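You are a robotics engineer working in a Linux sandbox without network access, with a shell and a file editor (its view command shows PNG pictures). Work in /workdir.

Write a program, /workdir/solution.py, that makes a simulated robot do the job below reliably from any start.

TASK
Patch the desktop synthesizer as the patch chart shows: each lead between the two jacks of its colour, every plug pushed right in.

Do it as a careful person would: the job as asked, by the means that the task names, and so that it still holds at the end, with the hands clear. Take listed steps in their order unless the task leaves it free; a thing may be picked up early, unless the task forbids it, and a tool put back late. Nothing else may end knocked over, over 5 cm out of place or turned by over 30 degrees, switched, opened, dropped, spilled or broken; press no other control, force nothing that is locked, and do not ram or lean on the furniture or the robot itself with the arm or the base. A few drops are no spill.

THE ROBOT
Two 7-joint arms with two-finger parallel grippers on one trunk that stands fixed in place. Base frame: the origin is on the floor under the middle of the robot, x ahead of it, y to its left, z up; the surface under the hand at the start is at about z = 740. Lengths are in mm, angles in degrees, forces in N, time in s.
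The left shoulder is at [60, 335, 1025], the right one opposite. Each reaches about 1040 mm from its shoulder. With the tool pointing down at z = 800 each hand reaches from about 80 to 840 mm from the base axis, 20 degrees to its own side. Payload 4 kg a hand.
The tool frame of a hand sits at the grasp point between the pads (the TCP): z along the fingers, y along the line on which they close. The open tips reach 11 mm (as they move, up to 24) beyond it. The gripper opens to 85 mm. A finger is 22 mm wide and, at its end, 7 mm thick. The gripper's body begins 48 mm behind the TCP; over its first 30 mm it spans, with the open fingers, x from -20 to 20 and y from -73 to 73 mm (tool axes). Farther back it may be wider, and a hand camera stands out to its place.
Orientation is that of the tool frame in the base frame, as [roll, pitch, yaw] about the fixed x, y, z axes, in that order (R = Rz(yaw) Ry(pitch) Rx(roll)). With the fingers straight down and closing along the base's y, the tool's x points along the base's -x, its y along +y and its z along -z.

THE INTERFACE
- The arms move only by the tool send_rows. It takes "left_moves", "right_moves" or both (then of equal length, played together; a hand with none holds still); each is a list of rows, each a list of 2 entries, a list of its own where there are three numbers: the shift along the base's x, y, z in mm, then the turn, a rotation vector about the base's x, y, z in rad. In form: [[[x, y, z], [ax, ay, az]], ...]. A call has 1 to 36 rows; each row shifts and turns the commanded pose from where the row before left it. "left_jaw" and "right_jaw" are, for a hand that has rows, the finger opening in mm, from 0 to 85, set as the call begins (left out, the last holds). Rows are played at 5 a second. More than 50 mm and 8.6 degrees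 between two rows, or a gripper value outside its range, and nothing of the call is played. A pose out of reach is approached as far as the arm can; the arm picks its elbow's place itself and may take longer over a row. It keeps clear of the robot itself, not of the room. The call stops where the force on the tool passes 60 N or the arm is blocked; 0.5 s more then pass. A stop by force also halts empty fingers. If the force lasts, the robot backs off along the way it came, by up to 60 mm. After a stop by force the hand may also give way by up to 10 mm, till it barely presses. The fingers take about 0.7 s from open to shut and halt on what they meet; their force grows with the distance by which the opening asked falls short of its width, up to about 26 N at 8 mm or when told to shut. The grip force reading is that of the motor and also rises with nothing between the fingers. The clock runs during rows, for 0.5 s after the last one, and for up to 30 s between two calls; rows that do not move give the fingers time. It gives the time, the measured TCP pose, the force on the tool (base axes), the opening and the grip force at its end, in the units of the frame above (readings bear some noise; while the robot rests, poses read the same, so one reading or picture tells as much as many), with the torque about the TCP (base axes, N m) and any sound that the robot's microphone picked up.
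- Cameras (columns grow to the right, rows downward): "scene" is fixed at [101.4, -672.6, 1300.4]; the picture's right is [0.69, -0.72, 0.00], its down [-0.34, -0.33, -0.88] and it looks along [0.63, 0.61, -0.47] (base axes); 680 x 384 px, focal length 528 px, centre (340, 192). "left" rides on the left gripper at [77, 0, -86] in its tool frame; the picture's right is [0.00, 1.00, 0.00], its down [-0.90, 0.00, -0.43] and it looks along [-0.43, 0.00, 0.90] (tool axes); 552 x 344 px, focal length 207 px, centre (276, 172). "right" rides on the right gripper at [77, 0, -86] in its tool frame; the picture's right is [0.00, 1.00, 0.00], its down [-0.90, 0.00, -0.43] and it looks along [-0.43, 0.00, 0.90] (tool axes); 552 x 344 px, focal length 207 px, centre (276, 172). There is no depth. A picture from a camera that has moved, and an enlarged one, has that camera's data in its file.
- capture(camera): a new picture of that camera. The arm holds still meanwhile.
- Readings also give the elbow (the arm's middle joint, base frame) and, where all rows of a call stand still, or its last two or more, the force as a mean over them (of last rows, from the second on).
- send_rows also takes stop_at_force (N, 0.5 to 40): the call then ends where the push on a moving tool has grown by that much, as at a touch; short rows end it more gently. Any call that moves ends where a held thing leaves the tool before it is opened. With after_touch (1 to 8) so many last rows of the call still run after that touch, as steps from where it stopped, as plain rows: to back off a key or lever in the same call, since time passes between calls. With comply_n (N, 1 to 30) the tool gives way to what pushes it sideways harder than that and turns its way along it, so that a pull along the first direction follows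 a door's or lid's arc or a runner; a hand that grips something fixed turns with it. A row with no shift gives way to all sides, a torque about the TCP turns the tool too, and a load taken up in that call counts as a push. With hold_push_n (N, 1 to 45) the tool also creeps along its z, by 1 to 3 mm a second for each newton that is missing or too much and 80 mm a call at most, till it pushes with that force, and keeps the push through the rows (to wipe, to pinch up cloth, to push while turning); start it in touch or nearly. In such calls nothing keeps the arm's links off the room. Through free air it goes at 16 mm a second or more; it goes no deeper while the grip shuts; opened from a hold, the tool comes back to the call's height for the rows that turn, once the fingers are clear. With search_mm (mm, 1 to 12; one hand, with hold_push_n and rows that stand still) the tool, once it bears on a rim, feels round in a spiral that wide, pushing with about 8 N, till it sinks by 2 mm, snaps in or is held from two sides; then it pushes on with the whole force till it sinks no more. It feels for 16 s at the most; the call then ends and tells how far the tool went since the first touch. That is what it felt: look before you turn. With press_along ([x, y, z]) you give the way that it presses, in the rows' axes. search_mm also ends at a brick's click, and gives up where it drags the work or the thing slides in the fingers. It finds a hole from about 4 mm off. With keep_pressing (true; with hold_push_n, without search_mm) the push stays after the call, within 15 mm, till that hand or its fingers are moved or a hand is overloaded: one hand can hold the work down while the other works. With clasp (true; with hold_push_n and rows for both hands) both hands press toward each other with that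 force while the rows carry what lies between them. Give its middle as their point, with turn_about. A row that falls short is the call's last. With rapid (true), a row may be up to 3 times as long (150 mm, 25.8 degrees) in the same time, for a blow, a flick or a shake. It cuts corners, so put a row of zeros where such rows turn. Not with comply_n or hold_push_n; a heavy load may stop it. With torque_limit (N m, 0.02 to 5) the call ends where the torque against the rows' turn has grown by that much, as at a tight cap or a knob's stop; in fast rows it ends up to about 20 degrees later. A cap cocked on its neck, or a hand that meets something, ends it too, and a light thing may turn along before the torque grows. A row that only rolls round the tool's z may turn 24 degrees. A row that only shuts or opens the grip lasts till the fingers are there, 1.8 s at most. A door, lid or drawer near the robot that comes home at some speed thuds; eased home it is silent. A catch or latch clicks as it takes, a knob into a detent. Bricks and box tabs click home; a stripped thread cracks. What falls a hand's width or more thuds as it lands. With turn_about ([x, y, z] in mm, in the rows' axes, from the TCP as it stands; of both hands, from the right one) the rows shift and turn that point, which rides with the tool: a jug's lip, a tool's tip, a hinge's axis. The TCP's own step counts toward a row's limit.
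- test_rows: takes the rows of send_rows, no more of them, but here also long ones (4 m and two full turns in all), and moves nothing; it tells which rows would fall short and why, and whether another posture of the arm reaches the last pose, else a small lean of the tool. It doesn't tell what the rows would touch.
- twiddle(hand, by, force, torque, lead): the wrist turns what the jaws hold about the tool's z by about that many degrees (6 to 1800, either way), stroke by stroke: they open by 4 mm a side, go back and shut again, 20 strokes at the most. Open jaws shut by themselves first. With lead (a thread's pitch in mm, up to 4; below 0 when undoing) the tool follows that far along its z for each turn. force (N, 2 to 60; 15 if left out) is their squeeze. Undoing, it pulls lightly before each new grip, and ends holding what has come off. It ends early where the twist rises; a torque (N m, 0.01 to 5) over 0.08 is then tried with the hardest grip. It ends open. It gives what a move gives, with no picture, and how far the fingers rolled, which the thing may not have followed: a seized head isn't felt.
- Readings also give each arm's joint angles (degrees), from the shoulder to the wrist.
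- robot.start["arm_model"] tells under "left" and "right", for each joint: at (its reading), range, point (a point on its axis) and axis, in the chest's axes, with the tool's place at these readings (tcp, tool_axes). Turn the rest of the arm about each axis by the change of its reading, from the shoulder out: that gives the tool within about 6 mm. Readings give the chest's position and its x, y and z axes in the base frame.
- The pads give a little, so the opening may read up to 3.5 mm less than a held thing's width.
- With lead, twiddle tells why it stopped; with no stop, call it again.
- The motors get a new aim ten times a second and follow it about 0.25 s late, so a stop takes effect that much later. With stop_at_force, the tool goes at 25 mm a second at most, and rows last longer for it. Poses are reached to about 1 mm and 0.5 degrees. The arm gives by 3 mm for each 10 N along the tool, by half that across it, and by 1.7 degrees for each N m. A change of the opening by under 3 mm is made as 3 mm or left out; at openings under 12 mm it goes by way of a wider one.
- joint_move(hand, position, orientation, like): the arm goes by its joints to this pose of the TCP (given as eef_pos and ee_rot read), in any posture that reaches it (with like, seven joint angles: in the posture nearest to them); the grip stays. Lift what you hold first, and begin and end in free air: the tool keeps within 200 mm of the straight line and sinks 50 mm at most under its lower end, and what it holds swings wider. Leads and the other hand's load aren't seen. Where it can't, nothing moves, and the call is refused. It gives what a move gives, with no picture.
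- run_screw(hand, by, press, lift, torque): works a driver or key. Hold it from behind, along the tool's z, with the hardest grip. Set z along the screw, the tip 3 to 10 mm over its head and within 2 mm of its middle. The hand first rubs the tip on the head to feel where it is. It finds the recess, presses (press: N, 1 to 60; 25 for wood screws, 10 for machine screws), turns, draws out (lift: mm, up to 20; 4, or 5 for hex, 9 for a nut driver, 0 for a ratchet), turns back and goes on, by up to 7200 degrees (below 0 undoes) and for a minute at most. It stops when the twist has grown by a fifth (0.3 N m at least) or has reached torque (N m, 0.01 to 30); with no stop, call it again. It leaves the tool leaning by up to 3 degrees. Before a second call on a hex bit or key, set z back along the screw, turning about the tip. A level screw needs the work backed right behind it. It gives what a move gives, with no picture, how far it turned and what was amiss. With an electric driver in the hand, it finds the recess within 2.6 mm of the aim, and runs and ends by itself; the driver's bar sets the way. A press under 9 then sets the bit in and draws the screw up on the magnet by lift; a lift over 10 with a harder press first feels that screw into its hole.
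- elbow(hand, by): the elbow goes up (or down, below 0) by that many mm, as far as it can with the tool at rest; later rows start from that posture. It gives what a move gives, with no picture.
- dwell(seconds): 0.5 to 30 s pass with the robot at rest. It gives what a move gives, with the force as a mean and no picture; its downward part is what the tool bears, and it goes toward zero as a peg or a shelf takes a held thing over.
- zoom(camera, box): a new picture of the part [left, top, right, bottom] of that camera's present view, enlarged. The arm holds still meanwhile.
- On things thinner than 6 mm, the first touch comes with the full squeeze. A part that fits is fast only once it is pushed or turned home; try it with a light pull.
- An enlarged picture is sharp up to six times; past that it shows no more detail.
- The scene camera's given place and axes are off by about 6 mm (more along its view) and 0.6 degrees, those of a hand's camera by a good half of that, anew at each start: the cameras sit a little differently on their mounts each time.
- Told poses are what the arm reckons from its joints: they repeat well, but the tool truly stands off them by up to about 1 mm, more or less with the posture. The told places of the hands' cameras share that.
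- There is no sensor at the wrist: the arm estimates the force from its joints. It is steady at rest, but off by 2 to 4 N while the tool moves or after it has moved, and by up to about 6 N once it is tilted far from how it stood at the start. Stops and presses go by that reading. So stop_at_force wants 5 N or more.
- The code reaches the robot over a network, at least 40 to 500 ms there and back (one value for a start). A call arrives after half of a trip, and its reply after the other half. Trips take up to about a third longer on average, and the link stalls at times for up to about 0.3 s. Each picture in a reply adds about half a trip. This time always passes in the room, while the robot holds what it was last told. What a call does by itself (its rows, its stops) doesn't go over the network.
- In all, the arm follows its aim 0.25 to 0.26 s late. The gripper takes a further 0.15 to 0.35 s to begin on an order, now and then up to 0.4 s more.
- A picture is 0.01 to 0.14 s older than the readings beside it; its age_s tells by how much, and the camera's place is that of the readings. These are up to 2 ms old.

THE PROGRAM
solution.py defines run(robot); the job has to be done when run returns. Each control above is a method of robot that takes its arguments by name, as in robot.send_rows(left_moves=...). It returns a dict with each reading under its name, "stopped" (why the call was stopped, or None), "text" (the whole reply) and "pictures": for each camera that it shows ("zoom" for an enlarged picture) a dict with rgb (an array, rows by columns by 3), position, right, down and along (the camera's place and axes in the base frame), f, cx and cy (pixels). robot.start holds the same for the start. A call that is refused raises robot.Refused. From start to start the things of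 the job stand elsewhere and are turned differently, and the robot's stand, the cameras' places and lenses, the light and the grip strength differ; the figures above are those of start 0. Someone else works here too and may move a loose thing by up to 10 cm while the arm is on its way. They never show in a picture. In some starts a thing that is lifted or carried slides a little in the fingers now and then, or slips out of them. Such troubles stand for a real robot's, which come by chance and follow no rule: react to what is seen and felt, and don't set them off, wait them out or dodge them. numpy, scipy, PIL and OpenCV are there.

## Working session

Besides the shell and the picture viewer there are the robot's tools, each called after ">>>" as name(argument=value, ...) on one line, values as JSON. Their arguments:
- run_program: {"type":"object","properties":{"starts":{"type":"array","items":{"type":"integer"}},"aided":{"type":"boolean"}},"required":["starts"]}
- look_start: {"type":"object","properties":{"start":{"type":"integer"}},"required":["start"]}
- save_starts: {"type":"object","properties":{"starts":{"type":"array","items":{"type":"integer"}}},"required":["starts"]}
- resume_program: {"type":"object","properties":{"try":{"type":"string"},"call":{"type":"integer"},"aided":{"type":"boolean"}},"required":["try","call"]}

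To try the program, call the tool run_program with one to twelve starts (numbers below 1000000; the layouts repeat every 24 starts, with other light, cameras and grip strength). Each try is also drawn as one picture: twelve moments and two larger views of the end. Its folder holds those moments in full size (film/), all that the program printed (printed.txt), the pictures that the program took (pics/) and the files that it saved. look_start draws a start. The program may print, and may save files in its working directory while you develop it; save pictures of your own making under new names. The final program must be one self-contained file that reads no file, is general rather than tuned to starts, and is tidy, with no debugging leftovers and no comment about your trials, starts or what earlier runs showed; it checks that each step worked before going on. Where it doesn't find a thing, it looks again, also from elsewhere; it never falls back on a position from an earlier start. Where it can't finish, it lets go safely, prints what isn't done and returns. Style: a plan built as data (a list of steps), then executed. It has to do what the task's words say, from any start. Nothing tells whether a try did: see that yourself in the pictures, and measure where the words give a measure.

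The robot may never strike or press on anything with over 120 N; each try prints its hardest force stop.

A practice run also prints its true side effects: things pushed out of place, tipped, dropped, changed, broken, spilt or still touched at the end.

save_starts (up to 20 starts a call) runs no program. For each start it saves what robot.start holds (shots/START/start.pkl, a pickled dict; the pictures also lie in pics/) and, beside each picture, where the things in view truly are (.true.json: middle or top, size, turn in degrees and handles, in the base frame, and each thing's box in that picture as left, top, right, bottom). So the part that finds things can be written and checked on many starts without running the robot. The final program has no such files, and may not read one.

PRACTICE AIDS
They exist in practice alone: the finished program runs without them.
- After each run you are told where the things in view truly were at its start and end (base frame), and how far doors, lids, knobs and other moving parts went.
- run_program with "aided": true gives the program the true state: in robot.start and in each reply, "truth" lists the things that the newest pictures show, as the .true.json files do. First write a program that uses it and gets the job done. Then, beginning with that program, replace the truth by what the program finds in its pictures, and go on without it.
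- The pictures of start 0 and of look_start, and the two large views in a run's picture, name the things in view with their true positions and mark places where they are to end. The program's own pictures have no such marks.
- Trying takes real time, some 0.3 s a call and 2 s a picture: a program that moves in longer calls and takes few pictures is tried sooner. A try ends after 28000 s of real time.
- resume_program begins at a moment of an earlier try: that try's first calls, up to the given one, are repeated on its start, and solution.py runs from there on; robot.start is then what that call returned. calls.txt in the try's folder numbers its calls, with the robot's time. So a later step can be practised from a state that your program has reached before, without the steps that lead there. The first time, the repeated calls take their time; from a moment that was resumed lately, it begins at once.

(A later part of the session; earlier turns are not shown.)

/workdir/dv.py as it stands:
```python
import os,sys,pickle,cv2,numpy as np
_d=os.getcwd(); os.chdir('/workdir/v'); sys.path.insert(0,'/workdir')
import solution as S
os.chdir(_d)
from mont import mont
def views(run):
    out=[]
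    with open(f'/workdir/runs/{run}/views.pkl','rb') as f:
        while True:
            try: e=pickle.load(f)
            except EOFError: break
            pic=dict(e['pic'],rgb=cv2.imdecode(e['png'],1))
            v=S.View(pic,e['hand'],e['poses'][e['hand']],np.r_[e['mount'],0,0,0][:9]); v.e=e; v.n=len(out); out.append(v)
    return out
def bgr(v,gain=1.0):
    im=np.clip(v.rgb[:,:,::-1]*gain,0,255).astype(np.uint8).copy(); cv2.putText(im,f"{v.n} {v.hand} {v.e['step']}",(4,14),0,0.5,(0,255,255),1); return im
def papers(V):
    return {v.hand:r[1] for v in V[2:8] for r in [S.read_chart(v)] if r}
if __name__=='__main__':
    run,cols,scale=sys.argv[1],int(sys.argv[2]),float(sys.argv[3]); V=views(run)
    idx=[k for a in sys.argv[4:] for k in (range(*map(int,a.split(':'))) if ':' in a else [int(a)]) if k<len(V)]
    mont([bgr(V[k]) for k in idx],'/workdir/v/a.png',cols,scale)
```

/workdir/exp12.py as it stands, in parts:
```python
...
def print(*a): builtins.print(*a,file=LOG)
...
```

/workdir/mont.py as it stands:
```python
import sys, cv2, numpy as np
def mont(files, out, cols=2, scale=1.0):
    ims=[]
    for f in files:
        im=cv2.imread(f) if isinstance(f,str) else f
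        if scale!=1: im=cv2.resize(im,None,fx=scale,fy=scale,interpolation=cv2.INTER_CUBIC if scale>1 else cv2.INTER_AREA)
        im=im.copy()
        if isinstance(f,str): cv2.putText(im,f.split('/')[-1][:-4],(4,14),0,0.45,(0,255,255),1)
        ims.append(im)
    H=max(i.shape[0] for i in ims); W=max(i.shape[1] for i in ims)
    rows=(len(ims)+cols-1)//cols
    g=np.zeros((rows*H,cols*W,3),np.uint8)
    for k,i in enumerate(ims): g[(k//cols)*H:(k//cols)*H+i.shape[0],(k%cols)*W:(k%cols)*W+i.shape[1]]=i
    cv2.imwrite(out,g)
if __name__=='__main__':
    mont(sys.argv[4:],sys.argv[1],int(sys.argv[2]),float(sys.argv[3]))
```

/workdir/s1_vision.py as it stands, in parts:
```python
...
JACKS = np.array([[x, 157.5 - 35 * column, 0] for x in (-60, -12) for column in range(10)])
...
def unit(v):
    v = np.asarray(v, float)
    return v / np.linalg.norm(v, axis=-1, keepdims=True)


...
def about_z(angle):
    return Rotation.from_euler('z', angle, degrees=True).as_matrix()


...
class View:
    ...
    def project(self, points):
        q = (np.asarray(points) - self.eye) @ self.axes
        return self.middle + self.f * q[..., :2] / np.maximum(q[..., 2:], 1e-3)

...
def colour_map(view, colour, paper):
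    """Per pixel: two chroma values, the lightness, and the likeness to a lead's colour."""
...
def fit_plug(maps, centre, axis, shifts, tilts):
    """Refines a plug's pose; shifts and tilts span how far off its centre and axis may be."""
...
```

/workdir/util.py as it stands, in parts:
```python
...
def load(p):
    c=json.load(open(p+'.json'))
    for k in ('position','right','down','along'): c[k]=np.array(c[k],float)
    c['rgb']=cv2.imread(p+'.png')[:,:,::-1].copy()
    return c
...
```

View /workdir/v/b.png

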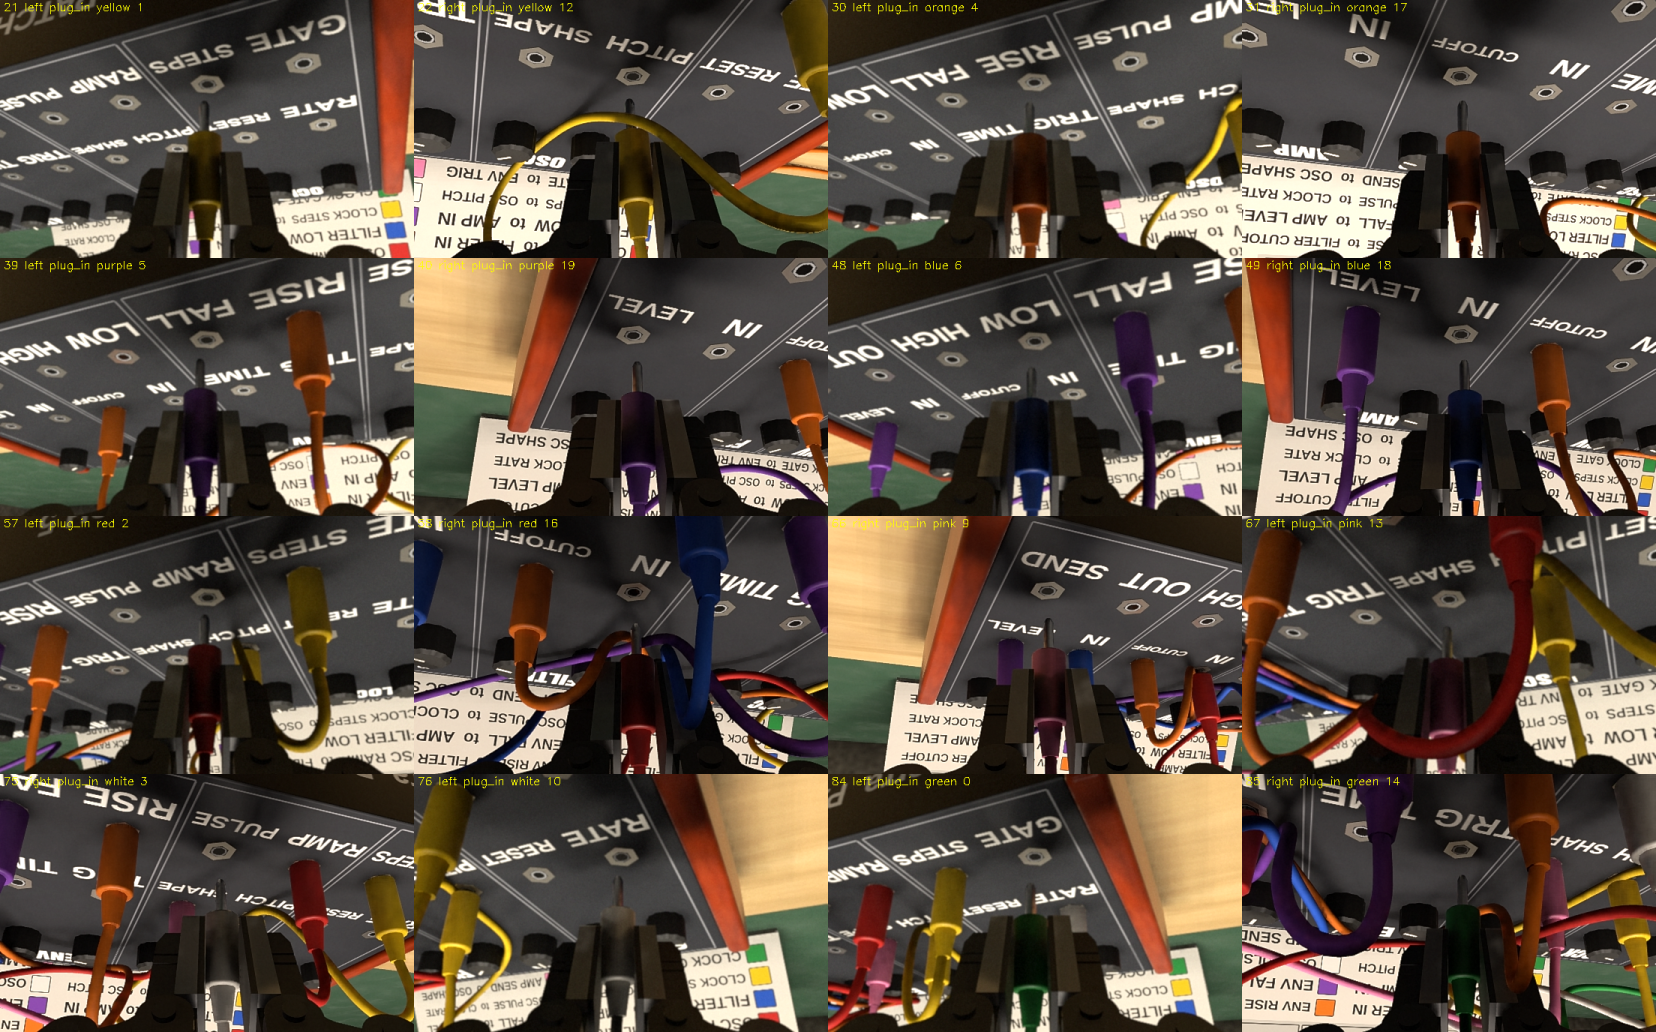

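View /workdir/v/a.png

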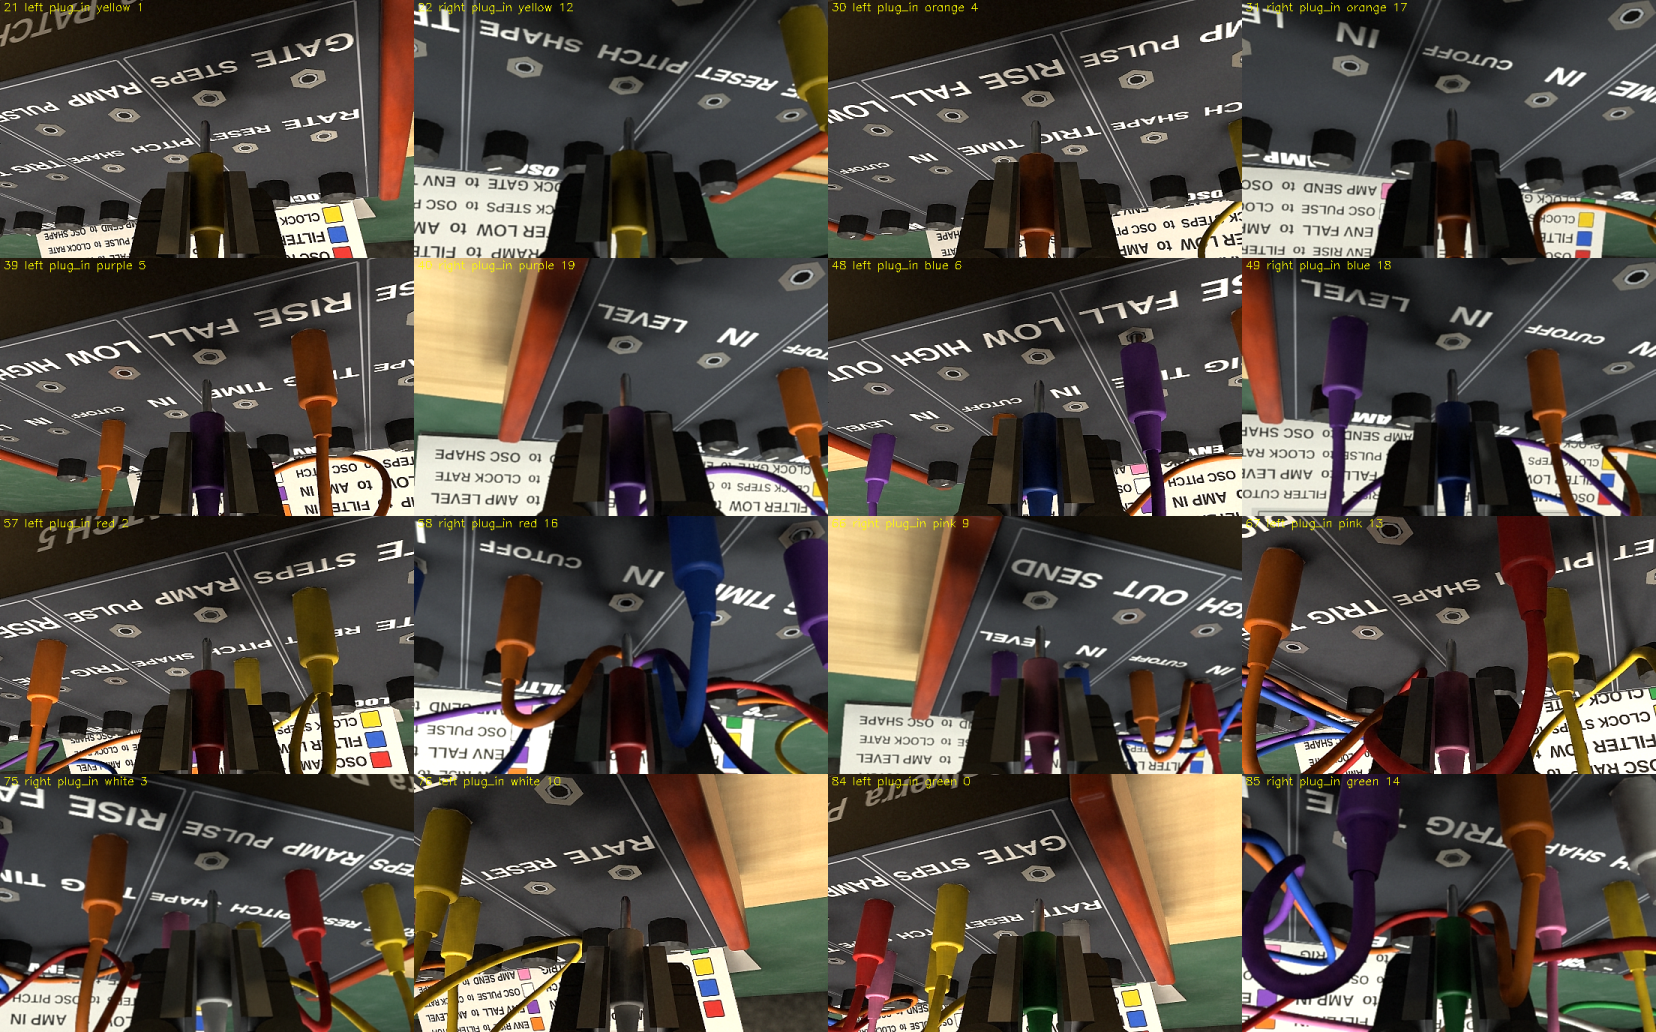

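```bash
cd /workdir && for r in runs/02[2-5]_*; do echo -n "$r: "; grep -h "^SAY" $r/log.txt | sed 's/SAY//' | tr '\n' ' ' | sed 's/  */ /g' | cut -c1-420; echo; done; grep -n "def push_home" -A22 old_s3.py; grep -h "stopped in row" runs/026_start27/log.txt | sed -n '3,6p' | cut -c1-420
```

```text
runs/022_start0: 
runs/022_start1: 
runs/023_start0: 
runs/023_start3: 
runs/023_start8: 
runs/024_start0: 
runs/024_start1: 
runs/024_start5: 
runs/024_start7: 
runs/025_start0: 
runs/025_start1: 
runs/025_start10: 
runs/025_start2: 
runs/025_start3: 
runs/025_start32: 
runs/025_start4: 
runs/025_start5: 
runs/025_start7: 
runs/025_start8: 
   !! stopped in row 13 (right hand): the force on the tool changed by as much as was asked; the commanded pose now lies on the row's line, as far along as the tool got ["stopped in row 13 (right hand): the force on the tool changed by as much as was asked; the commanded pose now lies on the row's line, as far along as the tool got"]
   !! stopped in row 11 (right hand): the force on the tool changed by as much as was asked; the commanded pose now lies on the row's line, as far along as the tool got ['heard: snap', "stopped in row 11 (right hand): the force on the tool changed by as much as was asked; the commanded pose now lies on the row's line, as far along as the tool got"]
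   !! stopped in row 8 (left hand): the force on the tool changed by as much as was asked; the commanded pose now lies on the row's line, as far along as the tool got ["stopped in row 8 (left hand): the force on the tool changed by as much as was asked; the commanded pose now lies on the row's line, as far along as the tool got"]
   !! stopped in row 6 (left hand): it sank and bears again, or is held from two sides; the commanded pose is now the measured one ['the left tool went since the first touch: [-2.5, -1.3, -9.4]', 'stopped in row 6 (left hand): it sank and bears again, or is held from two sides; the commanded pose is now the measured one']
```

```bash
cd /workdir && grep -n "snap" old_s3.py e*.py | head; grep -n "def insert\|def plug_in\|def seat" -A48 old_s3.py | sed -n 1,75p; for r in runs/02[0-4]_*; do echo -n "$r: "; tail -c 700 $r/printed.txt | tr '\n' ' '| cut -c1-420; echo; done
```

```text
old_s3.py:245:        snapped = arms.heard('snap')
old_s3.py:247:            if not snapped and self.depth(hand, jack) > 3:
old_s3.py:249:                snapped = arms.heard('snap')
old_s3.py:250:                note('pushed', colour, hand, jack, force, self.depth(hand, jack), snapped)  #dev
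old_s3.py:260:        say(colour[:2] + hand[0], round(depth), round(end), force * snapped, round(plug.centre[2] - self.centre[2]))  #dev
e2.py:30:    def snap(colour, tag, box=(280, 120, 600, 384)):
e2.py:36:        snap(colour, 0)
e2.py:39:            arms.move({hand: [pose]}, easing=2); snap(colour, k + 1)
e3.py:29:    def snap(colour, tag, point, e):
e3.py:43:            if h > 100: snap(colour, f'{v} {h} {int(ok)}', free.centre, plug.axis)
219:    def plug_in(self, colour):
220-        arms = self.arms
221-        jack = dict(zip(SIDE, sorted(self.patch[colour], key=lambda n: n % 10)))
222-        first, second = sorted(SIDE, key=jack.get)
223-        apart = self.jacks[jack[second]] - self.jacks[jack[first]]
224-        aside = np.array([0, SIDE[second] * max(0, 170 - abs(apart[1])), 0])
225-        waiting = aside + UP * np.sqrt(max(215 ** 2 - np.sum((apart + aside) ** 2), 60 ** 2))
226-        arms.move({first: [self.over(first, jack[first], offset) for offset in ([-20, 0, 210], 130 * UP, 8 * UP)],
227-                   second: [self.over(second, jack[second], offset) for offset in
228-                            (aside + [-30, 0, 210], aside + 180 * UP, waiting)]}, 36)
229-        self.insert(first, jack[first], colour)
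230-        behind = next((b for b in (60, 45, 30, 15) if stretch(second, *self.over(second, jack[second], [b, 0, 70])) < LONGEST_REACH), 0)
231-        arms.move({second: [self.over(second, jack[second], offset) for offset in
232-                            (aside / 2 + [behind, 0, 130], [behind, 0, 70], [0, 0, 50], [0, 0, 8])]}, 28, 2)
233-        self.insert(second, jack[second], colour)
234-
235:    def insert(self, hand, jack, colour):
236-        arms = self.arms
237-        self.check_grips(colour)
238-        arms.look(hand, self.jacks[jack] + 15 * UP, 90)  #dev
239-        arms.move({hand: [self.over(hand, jack, -22 * UP)]}, 3, 1, stop_at_force=8)
240-        depth = self.depth(hand, jack)
241-        note('touched', colour, hand, jack, depth)  #dev
242-        if depth < 5:
243-            arms.send({hand: [STILL] * 6}, hold_push_n=9, search_mm=6, press_along=[0, 0, -1])
244-            note('searched', colour, hand, jack, self.depth(hand, jack))  #dev
245-        snapped = arms.heard('snap')
246-        for force in (22, 32):
247-            if not snapped and self.depth(hand, jack) > 3:
248-                arms.send({hand: [STILL] * 10}, hold_push_n=force, press_along=[0, 0, -1])
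249-                snapped = arms.heard('snap')
250-                note('pushed', colour, hand, jack, force, self.depth(hand, jack), snapped)  #dev
251-        end = self.depth(hand, jack)  #dev
252-        arms.grip(hand, 24)
253-        del self.held[hand]
254-        position, axes = arms.pose(hand)
255-        back = position - 45 * axes[:, 2]
256-        arms.move({hand: [(back, axes)]}, 25, 2)
257-        view = arms.look(hand, self.jacks[jack] + 15 * UP, 90)
258-        plug = fit_plug(self.maps([view], colour), self.jacks[jack] + 14 * UP, -UP, [3 * UP, axes[:, 1]], [])
259-        note('standing', plug.centre - self.jacks[jack], plug.score)  #dev
260-        say(colour[:2] + hand[0], round(depth), round(end), force * snapped, round(plug.centre[2] - self.centre[2]))  #dev
261-        self.seated.add(jack)
262-        arms.move({hand: [(back + 150 * UP, axes), self.rest(hand)]}, 42)
263-
264-    def plan(self):
265-        """The steps that remain, as (action, arguments); leads are taken from the back to the front."""
266-        steps = []
267-        depth_of = {colour: min(p.centre[0] for p in plugs) for colour, plugs in self.lying.items() if plugs}
268-        for colour in sorted(depth_of, key=lambda c: -depth_of[c]):
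269-            steps += [(action, colour) for action in ('pick', 'catch', 'examine', 'plug_in')]
270-        return steps
271-
272-
273-SURVEY = [('find_synth',), ('read_the_chart',), ('measure_jacks',), ('find_leads',)]
274-
275-
276-def execute(job, plan):
277-    for k, (action, *arguments) in enumerate(plan):
278-        checkpoint(job, plan[k:])  #dev
279-        getattr(job, action)(*arguments)
280-
281-
282-def run(robot):
283-    robot = Counted(robot)  #dev
runs/020_start0: 
runs/021_start10: 
runs/021_start27: 
runs/021_start61: 
runs/022_start0:  real 385 


runs/023_start0:  real 602 

runs/023_start3:  real 795 

runs/023_start8:  real 837 

runs/024_start0:  real 612 

runs/024_start1:  real 659 

runs/024_start5:  real 603 

runs/024_start7:  real 702 
```

```bash
cd /workdir && for r in runs/01[0-9]_* runs/02[0-1]_*; do echo -n "$r: "; grep -h SUMMARY $r/log.txt 2>/dev/null | cut -c1-330; echo; done | grep SUMMARY; sed -n 1,200p exp12.py | tail -60; ls -la e*.py exp12.py
```

```text
        print('yaw',yaw)
        b.path({A:[(np.array([560,tcp[1],1000]),pickR(Rz(s*max(yaw,40))@a,45)),(tcp+[0,0,100],R),(tcp+[0,0,30],R)]},**{A+'_jaw':26})
        b.path({A:[(tcp+[0,0,0.3],R)]},v=8)
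        b.jaw(A,0)
        if abs(b.r[A+'_width']-11.6)>2: say('pick failed',col,b.r[A+'_width']); break
        tip[A]=np.array([-11,0,24])+5*Hh+30*D
        R2=lean(35,-s*15); S=Slerp([0,1],Rot.from_matrix([R,R2])); M=lambda t:S(t).as_matrix()
        p=tcp
        hang=np.array([520,c[1]*0.7+s*90,1250.])
        RA=lean(35,-s*20)
        W=[(p+[0,0,60],R),(p+[0,0,200]-a*40,M(.4)),(p+[0,0,370]-a*40,R2)]
        if flop: W+=[(np.array([560,p[1],1250]),Rx(s*flop)@RA),(hang,Rx(s*flop)@RA),(hang,RA)]
        else: W+=[(np.array([560,p[1],1250]),RA),(hang,RA)]
        b.path({A:W},v=48,a=8.4,tag='lift')
        RB=lean(35,s*30); dB=Rz(s*30)@[1,0,0]
        b.path({Bh:[(hang+[50,-s*30,-270]-dB*150,RB)]},**{Bh+'_jaw':44})
        robot.dwell(seconds=1.5)
        robot.capture(camera=A)
        r=robot.capture(camera=Bh)
        Q=[t for t in r['truth'] if t['name']==col+' patch plug' and 850<t['centre'][2]<1150]
        print([t for t in r['truth'] if col in t['name']])
        if not Q:
            r=b.robot.zoom(camera=Bh,box=[180,60,380,185]); Q=[t for t in r['truth'] if t['name']==col+' patch plug' and 850<t['centre'][2]<1150]
        if not Q: say('no hanging plug',col); break
        Q=np.array(Q[0]['centre']); print('hang offset',Q-hang)
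        tip[Bh]=-11.3*Hh+44.5*D
        g=Q-[0,0,24]-RB@tip[Bh]
        b.path({Bh:[(g-dB*50,RB),(g,RB)]},v=25)
        b.jaw(Bh,0)
        if abs(b.r[Bh+'_width']-11.6)>2: say('catch failed',col,b.r[Bh+'_width']); break
        J=sorted([jack(n) for n in CHART[col]],key=lambda j:-j[1]); J={'left':J[0],'right':J[1]}
        RI={}
        for h in SG:
            for az in range(20,50,5):
                RI[h]=lean(35,-SG[h]*az)
                if reach(h,J[h]-RI[h]@tip[h],RI[h])<690: break
        at=lambda h,T:(T-RI[h]@tip[h],RI[h])
        mid=(J['left']+J['right'])/2
        b.path({h:[at(h,np.array([540,mid[1]+SG[h]*95,1030]))] for h in SG},tag='arch')
        robot.capture(camera='scene')
        first=Bh
        for h in (first,OTHER[first]):
            o=OTHER[h]
            if h==first:
                w=np.array([min(J[h][0],620)-20,J[h][1]+SG[o]*170,950])
                b.path({h:[at(h,J[h]+[0,0,190]),at(h,J[h]+[0,0,6])],o:[at(o,w+[0,0,50]),at(o,w)]},v=30,tag='above')
            else:
                b.path({h:[at(h,J[h]+[0,0,130]),at(h,J[h]+[0,0,6])]},v=30,tag='above')
            b.look(h,J[h]+[0,0,10],110)
            b.r=robot.send_rows(**{h+'_moves':ST*8},hold_push_n=20,search_mm=5,press_along=[0,0,-1]); b.rep(h,'insert')
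            p,R=b.pose(h); T=p+R@tip[h]-J[h]
            builtins.print(col,h,T.round(1),'snap' in b.r['text'],round(time.time()-t0))
            print('tip-jack',T.round(1))
            b.jaw(h,24)
            p,R=b.pose(h)
            b.path({h:[(p-R[:,2]*40,R),(p-R[:,2]*40+[0,0,190],R),park(h)]},v=35,tag='retreat')
        r=b.look('scene',c+[-30,0,90],330)
    r=robot.capture(camera='scene')
    print([(t['name'][:8],t['centre']) for t in r['truth'] if 'plug' in t['name']])
    say('real',time.time()-t0)
-rw-r--r-- 1 agent agent  392 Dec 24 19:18 e1.py
-rw-r--r-- 1 agent agent 2465 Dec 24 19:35 e2.py
-rw-r--r-- 1 agent agent 2982 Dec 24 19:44 e3.py
-rw-r--r-- 1 agent agent 2980 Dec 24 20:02 e4.py
-rw-r--r-- 1 agent agent 2528 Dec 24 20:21 e5.py
-rw-r--r-- 1 agent agent 4929 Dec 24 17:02 exp12.py
-rw-r--r-- 1 agent agent 4929 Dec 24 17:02 exp12.py
```

```bash
cd /workdir && ls runs | tr '\n' ' '; echo; for r in runs/*; do n=$(grep -c "^pushed" $r/log.txt 2>/dev/null); if [ "${n:-0}" -gt 0 ]; then echo -n "$r: "; grep -h "^pushed" $r/log.txt | awk '{printf "%s%s%s:%s/%.0f%s ", substr($2,1,2), substr($3,1,1), $4, $5, $6, substr($7,1,1)}'; echo; fi; done; cat e1.py; grep -l "RESUME" runs/*/solution.py 2>/dev/null | head -3; ls runs/026_start27
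```

```text
002_start1 004_start0 005_start0 006_start0 007_start0 008_start0 009_start0 009_start1 009_start3 009_start5 010_start0 011_start10 011_start11 011_start13 011_start17 011_start18 011_start2 011_start20 011_start4 011_start6 011_start7 011_start8 011_start9 012_start0 012_start1 013_start0 013_start10 013_start27 013_start42 013_start61 013_start8 014_start0 014_start10 014_start27 014_start8 015_start10 016_start0 017_start0 017_start10 017_start27 017_start42 017_start61 017_start77 017_start8 017_start95 018_start0 019_start0 020_start0 021_start10 021_start27 021_start61 022_start0 022_start1 023_start0 023_start3 023_start8 024_start0 024_start1 024_start5 024_start7 025_start0 025_start1 025_start10 025_start2 025_start3 025_start32 025_start4 025_start5 025_start7 025_start8 026_start10 026_start27 026_start61 026_start8 
runs/014_start10: yel1:13.434499087581592/0 yer12:11.782796162369117/0 
runs/014_start27: orl4:14.623167927891458/0 orr17:11.84554216068021/0 yel1:10.587574831910025/0 yer12:11.155458355538578/0 bll6:14.919469867803329/0 blr18:9.50798799694585/0 pul5:14.46691913555064/0 pur19:11.819698027549109/0 
runs/017_start0: yel1:22/7F yel1:32/12F yer12:22/12F yer12:32/18F orl4:22/19T orr17:22/9F orr17:32/13F pul5:22/7F pul5:32/12F pur19:22/19T bll6:22/15F bll6:32/19F blr18:22/12T rel2:22/10F rel2:32/11F rer16:22/15F rer16:32/16T pir9:22/8F pir9:32/11F pil13:22/14F pil13:32/19F whr3:22/13F whr3:32/18F whl10:22/14T grl0:22/16F grl0:32/19F grr14:22/6F grr14:32/6F 
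runs/017_start10: yel1:22/15T yer12:22/15T orl4:22/13T orr17:22/10F orr17:32/11F pul5:22/14T pur19:22/10F pur19:32/17F bll6:22/16T blr18:22/14T rel2:22/14T rer16:22/10F rer16:32/10F pil13:22/6F pil13:32/19F whr3:22/12F whr3:32/18F whl10:22/12F whl10:32/17T grl0:22/5F grl0:32/11F 
runs/017_start27: orl4:22/13T orr17:22/15T yel1:22/13T yer12:22/11F yer12:32/15F bll6:22/14T blr18:22/13T pul5:22/14T pur19:22/11F pur19:32/19T pir9:22/14T pil13:22/15T rel2:22/14T rer16:22/9F rer16:32/11F grl0:22/14T grr14:22/14T 
runs/017_start42: yel1:22/12T yer12:22/12F yer12:32/14F orl4:22/12F orl4:32/18F orr17:22/14T pul5:22/14T pur19:22/16F pur19:32/20F bll6:22/14F bll6:32/20F blr18:22/13T rel2:22/10F rel2:32/19T rer16:22/11F rer16:32/17F pir9:22/14T pil13:22/13F pil13:32/18F whr3:22/11F whr3:32/15F whl10:22/13T grl0:22/17F grl0:32/20F grr14:22/14T 
runs/017_start61: yel1:22/14T yer12:22/11F yer12:32/16F orl4:22/19T orr17:22/9F orr17:32/20F pul5:22/14T pur19:22/16F pur19:32/19F bll6:22/17F bll6:32/19F blr18:22/14T 
runs/017_start77: orl4:22/16T orr17:22/13T yel1:22/13T yer12:22/10F yer12:32/11F bll6:22/16T blr18:22/11T pul5:22/14T pur19:22/13F pur19:32/14F rel2:22/13T rer16:22/12F rer16:32/12F pir9:22/13T pil13:22/16T grl0:22/16T grr14:22/7F grr14:32/8F whr3:22/13F whr3:32/18T whl10:22/13T 
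runs/017_start95: yel1:22/15T yer12:22/10F yer12:32/13F orl4:22/13T orr17:22/14T pul5:22/10F pul5:32/15T pur19:22/13T bll6:22/13T rel2:22/15T rer16:22/10F rer16:32/10F pir9:22/14T pil13:22/14T whr3:22/10F whr3:32/11F whl10:22/8F whl10:32/14T grl0:22/15T grr14:22/14T 

def run(robot):
    def tr(t):
        r=robot.zoom(camera='scene',box=[150,100,500,300])
        note(t,round(time.time()-_T0),' '.join(f"{t['name'][:2]}{t['centre'][0]:.0f},{t['centre'][1]:.0f}:{t['yaw']:.0f}" for t in r['truth'] if 'plug' in t['name']))
    for k in range(22):
        r=robot.dwell(seconds=2 if k<4 else 30); tr(r['time'])
        if 'heard' in r['text']: note('HEARD')
runs/017_start0/solution.py
runs/017_start10/solution.py
runs/017_start27/solution.py
calls.txt
film
film.png
log.txt
pics
printed.txt
solution.py
states.pkl
views.pkl
```

```bash
cd /workdir && for r in 018_start0 019_start0 020_start0; do echo "## $r"; tac runs/$r/solution.py | sed '/^RESUME *= *(/q' | tac | tail -45 | cut -c1-200; done 2>/dev/null | head -120
```

```text
## 018_start0
RESUME=('017_start0',41)
def run(robot):
    job=Job(Counted(robot)); resumed(job); arms=job.arms
    h='left'; jack=1; colour='yellow'
    def tr(tag):
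        r=robot.capture(camera=h)
        note('   >>',tag,'depth',round(job.depth(h,jack),1),'T',arms.reading[h+'_torque'],[(t['centre'],t['tilt'],t['yaw']) for t in r['truth'] if colour in t['name'] and 'plug' in t['name'] and t['ce
    tr('start')
    arms.move({h:[job.over(h,jack,-22*UP)]},3,1,stop_at_force=6); tr('touch')
    for k in range(5):
        arms.send({h:[[[0,0,-1.5],[0,0,0]]]*3+[STILL]*0},comply_n=2); tr('comply')
        if arms.heard('snap'): break
    arms.send({h:[[[0,0,3],[0,0,0]]]*3}); tr('back')
## 019_start0
RESUME=('017_start0',41)
def run(robot):
    job=Job(Counted(robot)); resumed(job); arms=job.arms
    h='left'; jack=1; colour='yellow'
    def tr(tag):
        r=robot.capture(camera=h)
        note('   >>',tag,'depth',round(job.depth(h,jack),1),[(t['centre'],t['tilt'],t['yaw']) for t in r['truth'] if colour in t['name'] and 'plug' in t['name'] and t['centre'][2]<840])
    note(job.jacks[jack],job.over(h,jack,0*UP)[0])
    for s,c in ((0.35,0.07),(0.2,0.0),(0.55,0.07)):
        note('##### ',s,c)
        arms.move({h:[job.over(h,jack,6*UP)]},3,1);arms.move({h:[job.over(h,jack,6*UP)]},3,1)
        tr('start')
        arms.move({h:[job.over(h,jack,-7*UP)]},3,1); tr('touch')
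        rad=unit((job.jacks[jack]-SHOULDER[h])*[1,1,0]); n=0
        row=np.array([-2*UP-2*s*rad,np.radians(2*c)*np.cross(UP,rad)])
        for k in range(7):
            arms.send({h:[row.tolist()]*2}); tr('push'); n+=2
            if arms.heard('snap') or arms.reading[h+'_force'][2]>19: break
        arms.send({h:[(-row).tolist()]*n}); tr('back')
        arms.send({h:[[[0,0,4],[0,0,0]]]*6}); tr('out')
## 020_start0
RESUME=('017_start0',41)
def run(robot):
    job=Job(Counted(robot)); resumed(job); arms=job.arms
    h='left'; jack=1; colour='yellow'
    def tr(tag):
        r=robot.capture(camera=h)
        note('   >>',tag,'depth',round(job.depth(h,jack),1),[(t['centre'],t['tilt'],t['yaw']) for t in r['truth'] if colour in t['name'] and 'plug' in t['name'] and t['centre'][2]<840])
    note(job.jacks[jack],job.over(h,jack,0*UP)[0])
    for s,c in ((0.35,0.07),(0.2,0.0),(0.55,0.07)):
        note('##### ',s,c)
        arms.move({h:[job.over(h,jack,6*UP)]},3,1);arms.move({h:[job.over(h,jack,6*UP)]},3,1)
        tr('start')
        arms.move({h:[job.over(h,jack,-7*UP)]},3,1); tr('touch')
        rad=unit((job.jacks[jack]-SHOULDER[h])*[1,1,0]); n=0
        row=np.array([-2*UP-2*s*rad,np.radians(2*c)*np.cross(UP,rad)])
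        for k in range(7):
            arms.send({h:[row.tolist()]*2}); tr('push'); n+=2
            if arms.heard('snap') or arms.reading[h+'_force'][2]>19: break
        arms.send({h:[(-row).tolist()]*n}); tr('back')
        arms.send({h:[[[0,0,4],[0,0,0]]]*6}); tr('out')
```

```bash
cd /workdir && for r in 019_start0 020_start0; do echo "## $r"; grep -v "^  pic" runs/$r/log.txt | sed 's/ q \[.*//; s/stopped in row \([0-9]*\).*\(heard: [a-z]*\).*/STOP\1 \2/; s/stopped in row \([0-9]*\).*/STOP\1/' | cut -c1-110 | tr '\n' ' ' | sed 's/   t /\nt /g;s/  */ /g' | head -75; done
```

```text
## 019_start0
## 020_start0
[634.58 140.2 799.92] [622.77 144.5 844.47] ##### 0.35 0.07 
t 69.0 l [622.9, 144.7, 850.0] [-179.8, 35.5, 160.2] F [-1.0, 0.6, 0.5] w 11.3 
t 69.9 l [622.7, 144.3, 850.8] [-179.7, 35.5, 160.3] F [-0.5, 0.3, 1.1] w 11.3 >> start depth -6.3 [([635.0, 140.0, 829.0], 1, 172.0)] 
t 71.8 l [623.0, 144.3, 840.0] [179.7, 35.9, 159.6] F [-1.6, 0.8, 6.1] w 11.3 >> touch depth 4.4 [([635.0, 140.0, 818.0], 2, 173.0)] 
t 73.2 l [623.0, 144.4, 837.3] [179.7, 36.1, 159.6] F [0.8, 0.9, 6.7] w 11.3 >> push depth 7.0 [([635.0, 140.0, 816.0], 3, 174.0)] 
t 74.6 l [623.0, 144.4, 836.0] [179.5, 35.7, 159.5] F [1.8, 0.6, 11.2] w 11.3 >> push depth 8.4 [([635.0, 140.0, 814.0], 2, 175.0)] 
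t 75.9 l [622.1, 144.6, 830.7] [179.7, 35.7, 159.6] F [2.6, 0.6, 7.5] w 10.7 !! None ['heard: snap'] >> push depth 13.7 [([634.0, 140.0, 809.0], 1, 177.0)] 
t 78.1 l [622.1, 144.8, 833.8] [179.7, 35.3, 159.6] F [-1.9, 1.4, -5.9] w 10.7 >> back depth 10.7 [([634.0, 140.0, 813.0], 1, 178.0)] 
t 80.3 l [622.5, 144.5, 861.3] [179.7, 35.7, 159.6] F [0.5, 0.1, -0.2] w 10.7 !! None ['heard: pop'] >> out depth -16.9 [([634.0, 140.0, 839.0], 2, 179.0)] ##### 0.2 0.0 
t 82.0 l [623.8, 143.7, 850.3] [-179.7, 35.4, 160.0] F [-1.2, -0.1, -0.2] w 10.7 
t 82.9 l [622.5, 144.9, 850.4] [179.7, 35.6, 159.6] F [0.2, -0.1, -0.3] w 10.7 >> start depth -5.9 [([634.0, 140.0, 829.0], 2, 179.0)] 
t 84.9 l [622.6, 144.6, 840.1] [179.7, 35.7, 160.2] F [-0.1, 1.8, 6.1] w 10.7 >> touch depth 4.3 [([635.0, 140.0, 818.0], 2, 179.0)] 
t 86.2 l [622.4, 144.6, 836.9] [179.7, 35.9, 160.2] F [-0.4, 0.0, 5.7] w 10.7 >> push depth 7.5 [([634.0, 140.0, 815.0], 1, 179.0)] 
t 87.6 l [622.5, 144.6, 835.3] [179.6, 36.1, 160.1] F [-1.1, 0.6, 10.6] w 10.7 >> push depth 9.0 [([634.0, 140.0, 814.0], 1, 179.0)] 
t 88.9 l [622.5, 144.9, 830.6] [179.8, 36.1, 160.2] F [1.6, 0.4, 7.2] w 10.7 !! None ['heard: snap'] >> push depth 13.7 [([634.0, 140.0, 809.0], 1, 180.0)] 
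t 91.1 l [622.9, 144.6, 833.2] [-179.9, 35.2, 160.4] F [2.7, -1.1, -5.2] w 10.7 >> back depth 11.3 [([635.0, 140.0, 811.0], 2, 180.0)] 
t 93.2 l [623.6, 145.1, 861.3] [179.9, 35.4, 160.3] F [0.1, -0.6, -0.3] w 10.7 !! None ['heard: pop'] >> out depth -16.8 [] ##### 0.55 0.07 
t 95.0 l [622.2, 143.7, 850.6] [-179.8, 35.8, 159.9] F [-0.4, 1.4, 1.2] w 10.7 
t 95.9 l [622.7, 145.0, 850.9] [179.8, 35.4, 160.2] F [-0.1, 0.9, -0.2] w 10.7 >> start depth -6.4 [([634.0, 140.0, 829.0], 1, 180.0)] 
t 97.8 l [622.5, 144.7, 840.1] [179.8, 35.5, 159.7] F [-0.8, -0.1, 5.1] w 10.7 >> touch depth 4.4 [([635.0, 140.0, 818.0], 1, 179.0)] 
t 99.1 l [622.6, 144.5, 836.6] [179.7, 35.7, 159.7] F [0.1, 0.6, 5.5] w 10.7 >> push depth 7.8 [([634.0, 140.0, 815.0], 1, 179.0)] 
t 100.5 l [622.2, 144.8, 835.8] [179.7, 35.9, 159.7] F [2.2, 0.9, 8.0] w 10.7 >> push depth 8.6 [([634.0, 140.0, 814.0], 1, 179.0)] 
t 101.8 l [621.7, 145.0, 834.6] [180.0, 36.2, 159.8] F [3.8, -0.5, 11.7] w 10.7 >> push depth 9.7 [([634.0, 140.0, 813.0], 0, 180.0)] 
t 103.1 l [620.9, 145.3, 830.6] [180.0, 35.9, 159.8] F [7.6, -2.5, 11.4] w 10.7 !! None ['heard: snap'] >> push depth 13.8 [([633.0, 140.0, 809.0], 2, -179.0)] 
t 105.7 l [621.1, 145.1, 833.8] [-180.0, 35.1, 159.7] F [-2.3, 1.4, -4.9] w 10.7 >> back depth 10.8 [([633.0, 140.0, 812.0], 1, -179.0)] 
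t 107.8 l [623.2, 144.5, 861.0] [-180.0, 35.6, 159.8] F [0.2, -0.4, 1.4] w 10.7 !! None ['heard: pop'] >> out depth -16.5 [([635.0, 140.0, 839.0], 0, -179.0)] 
```

```bash
cd /workdir && cat > t23.py <<'E'
import sys,pickle
from dv import *
def state(run):
    out=[]
    with open(f'/workdir/runs/{run}/states.pkl','rb') as f:
        while True:
            try: out.append(pickle.load(f))
            except EOFError: return out
if __name__=='__main__':
  for run in sys.argv[1:]:
    V=views(run); st=state(run)[-1][1]
    jacks=st['centre']+S.JACKS@S.about_z(st['yaw']).T
    I=[v for v in V if v.e['step'].startswith('inspect')]
    for g in (I[:6],I[-6:]):
      print(run,g[0].n)
      T=[t for v in g for t in v.e['truth'] or [] if 'plug' in t['name']]
      for c,js in st['patch'].items():
        M=[(v,S.colour_map(v,c,st['paper'][v.hand])) for v in g]
        for j in js:
            tz=[t['centre'][2]-809 for t in T if np.linalg.norm(np.array(t['centre'])[:2]-jacks[j][:2])<8]
            s=f'{c[:3]} {j:2d} {tz[0] if tz else "  ?":>4} | '
            ok=[]
            for m in M:
                px=m[0].project(jacks[j]+np.array([[0,0,0],[0,0,32.]]))
                if (px>15).all() and (px<[537,329]).all():
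                    p=S.fit_plug([m],jacks[j]+14*S.UP,-S.UP,[3*S.UP,0.5*S.unit(np.cross(S.UP,m[0].eye-jacks[j]))],[])
                    s+=f'{p.centre[2]-jacks[j][2]-12:5.1f}/{p.score*10:1.0f} '; ok.append(m)
                else: s+='        '
            p=S.fit_plug(ok,jacks[j]+14*S.UP,-S.UP,np.diag([.5,.5,3]),[])
            print(s,'|',f'{p.centre[2]-jacks[j][2]-12:5.1f}/{p.score*10:1.0f}')
E
python3 t23.py 026_start61 026_start10 | head -70
```

```text
026_start61 86
gre  0  0.0 |  -0.0/8                           0.3/7          |   0.5/8
gre 14  0.0 |   5.5/7  14.4/2   1.0/8  -0.2/8   1.8/7   1.1/8  |   0.3/5
yel  1  0.0 |  -0.5/9          -0.6/8   2.3/6   7.9/6          |   0.5/7
yel 12  3.0 |  -1.1/6           1.2/8   7.1/7   3.0/5          |   0.3/5
red  2  0.0 |  -0.3/9          -0.8/9   5.8/7   5.7/5          |   1.8/6
red 16  3.0 |  10.2/7   4.1/9   8.3/6   3.5/9   4.3/9   5.5/8  |  10.1/6
whi  3    ? |   1.6/4          -1.4/3   0.8/5  12.2/3          |   1.9/3
whi 10    ? |   4.5/2           3.4/3           0.1/3          |   3.0/2
ora  4  0.0 |   0.2/9  -0.4/9   0.1/9   0.2/9   2.5/8   0.9/9  |   0.8/8
ora 17  0.0 |   8.2/1   0.1/9   0.2/8  -0.5/8           2.9/8  |   1.1/6
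pur  5    ? |   0.5/8   0.3/8   0.3/8   0.3/8   2.0/7   3.8/5  |   0.6/7
pur 19    ? |          -0.5/7          -0.5/8           2.8/7  |  -1.5/7
blu  6  0.0 |   0.8/9   0.4/9   0.4/8   0.1/8          10.0/6  |   0.5/8
blu 18  0.0 |           0.2/9          -0.3/9          11.2/1  |   0.2/5
pin  9    ? |          -0.8/7                           5.5/6  |  -0.4/6
pin 13    ? |   1.7/4   0.5/2  -0.4/7   1.1/4   1.1/7          |   1.3/4
026_start61 92
gre  0  0.0 |  -0.2/8                           0.0/7          |   0.2/8
gre 14  0.0 |   5.4/7  11.0/2   0.7/8   0.2/8   1.6/7   2.3/8  |   0.2/5
yel  1  0.0 |  -0.4/9          -0.9/8   2.6/6   7.2/6          |   0.2/7
yel 12  3.0 |  -0.7/6           0.9/8   6.8/6   2.8/5          |   0.1/6
red  2  0.0 |  -0.2/9          -1.1/9   5.2/7   4.0/6          |   1.9/6
red 16  2.0 |  10.1/7   0.9/8   7.5/6   2.2/9   2.7/8   4.2/8  |   2.3/5
whi  3    ? |   1.3/4          -0.0/3   0.5/6   2.5/3          |   1.4/3
whi 10    ? |   4.4/2           3.7/3          -0.3/4          |   1.7/1
ora  4  0.0 |   0.4/9  -0.6/9  -0.2/9   0.3/9   2.4/8   1.2/9  |   1.1/8
ora 17  0.0 |   7.8/1  -0.1/9  -1.0/8  -0.2/8           3.3/8  |  -0.1/6
pur  5    ? |   0.5/8   0.2/8  -0.3/8   0.9/8   1.1/7   5.5/5  |   0.4/7
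pur 19    ? |          -0.8/7           0.1/8           2.7/7  |  -1.4/7
blu  6  0.0 |           0.0/9  -0.2/8   0.1/8          10.5/6  |  -0.1/7
blu 18  0.0 |          -0.1/8          -0.0/9          11.6/1  |  -0.6/5
pin  9    ? |          -1.1/7                           4.8/6  |  -1.1/6
pin 13    ? |  -0.2/4  -0.1/2  -0.6/7   1.2/4  -0.3/7          |   1.2/4
026_start10 86
gre  0  0.0 |  -0.3/8                           2.8/8          |   0.4/7
gre 14  0.0 |   0.2/8  -1.4/0  19.1/2   0.4/8   2.7/7   3.8/8  |   0.5/5
yel  1  0.0 |  -0.3/9          -0.2/9   1.2/7   4.6/5          |   0.8/7
yel 12  0.0 |   0.4/9           0.9/8   0.5/6   1.8/8          |   0.5/8
red  2  0.0 |  -0.2/9          -0.5/9   1.1/7   6.8/6          |   0.2/7
red 16  3.0 |  10.2/5   2.3/9   7.2/7   3.8/8   2.9/9   5.6/8  |   5.8/6
whi  3    ? |   1.5/4           4.2/2   0.8/5   9.8/3          |   3.2/4
whi 10    ? |   0.9/2           5.8/2          -0.7/2          |   3.3/2
ora  4  0.0 |   0.1/9  -0.3/8   0.0/9   0.2/9   2.5/8   3.0/9  |   0.5/8
ora 17  0.0 |  -0.8/1  -0.1/9           0.4/9           4.3/8  |  -1.8/7
pur  5    ? |   5.8/8   5.8/8   5.7/8   6.3/8   7.1/7  10.2/4  |   6.5/7
pur 19    ? |          -0.7/7           0.7/8           2.8/7  |  -1.1/7
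blu  6  0.0 |           0.2/9   0.6/8   0.4/8           6.5/5  |   0.8/7
blu 18  3.0 |           3.5/8           3.3/9           1.9/1  |   2.6/6
pin  9    ? |           0.4/7                           3.5/6  |  -0.1/7
pin 13    ? |  -0.3/6   2.0/1  -0.1/7  -0.1/4   2.0/7          |   0.2/5
026_start10 92
gre  0  0.0 |  -0.3/8                           2.0/8          |  -0.3/8
gre 14  0.0 |   0.6/8   5.4/1   7.9/0   0.9/8   2.2/7   3.0/8  |   2.9/5
yel  1  0.0 |  -0.2/9          -0.2/9   1.4/7   5.5/5          |   0.8/7
yel 12  0.0 |   0.4/9           0.9/8  -0.5/5   1.5/8          |   0.6/7
red  2  0.0 |  -0.3/9          -0.3/9   1.4/7   9.5/6          |   0.6/7
red 16  1.0 |   9.7/5   1.1/9   7.8/6   1.9/8   1.5/9   2.0/8  |   1.9/6
whi  3    ? |   0.9/4           3.2/3   1.3/5   2.2/4          |   3.2/4
whi 10    ? |   1.2/3           5.1/3          -1.3/2          |   1.9/3
ora  4  0.0 |   0.3/9  -0.1/8   0.2/9   0.7/9   2.7/8   3.7/9  |   0.7/8
ora 17  0.0 |           0.3/9           0.7/9           4.0/8  |  -0.6/8
pur  5    ? |  -0.2/8  -0.1/8  -0.0/8   1.0/8   1.1/7   6.0/5  |   0.1/7
pur 19    ? |          -4.6/5           1.1/8           2.4/7  |  -0.9/5
blu  6  0.0 |           0.3/9   0.5/8   0.6/8          12.8/6  |   0.8/7
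blu 18  0.0 |           0.2/8           0.8/9          -1.9/6  |  -1.1/7
pin  9    ? |           0.4/7                           2.0/4  |   0.2/6
pin 13    ? |  -0.7/6   9.8/1   0.1/7   3.1/5   2.2/7   2.7/4  |  -1.0/4
```

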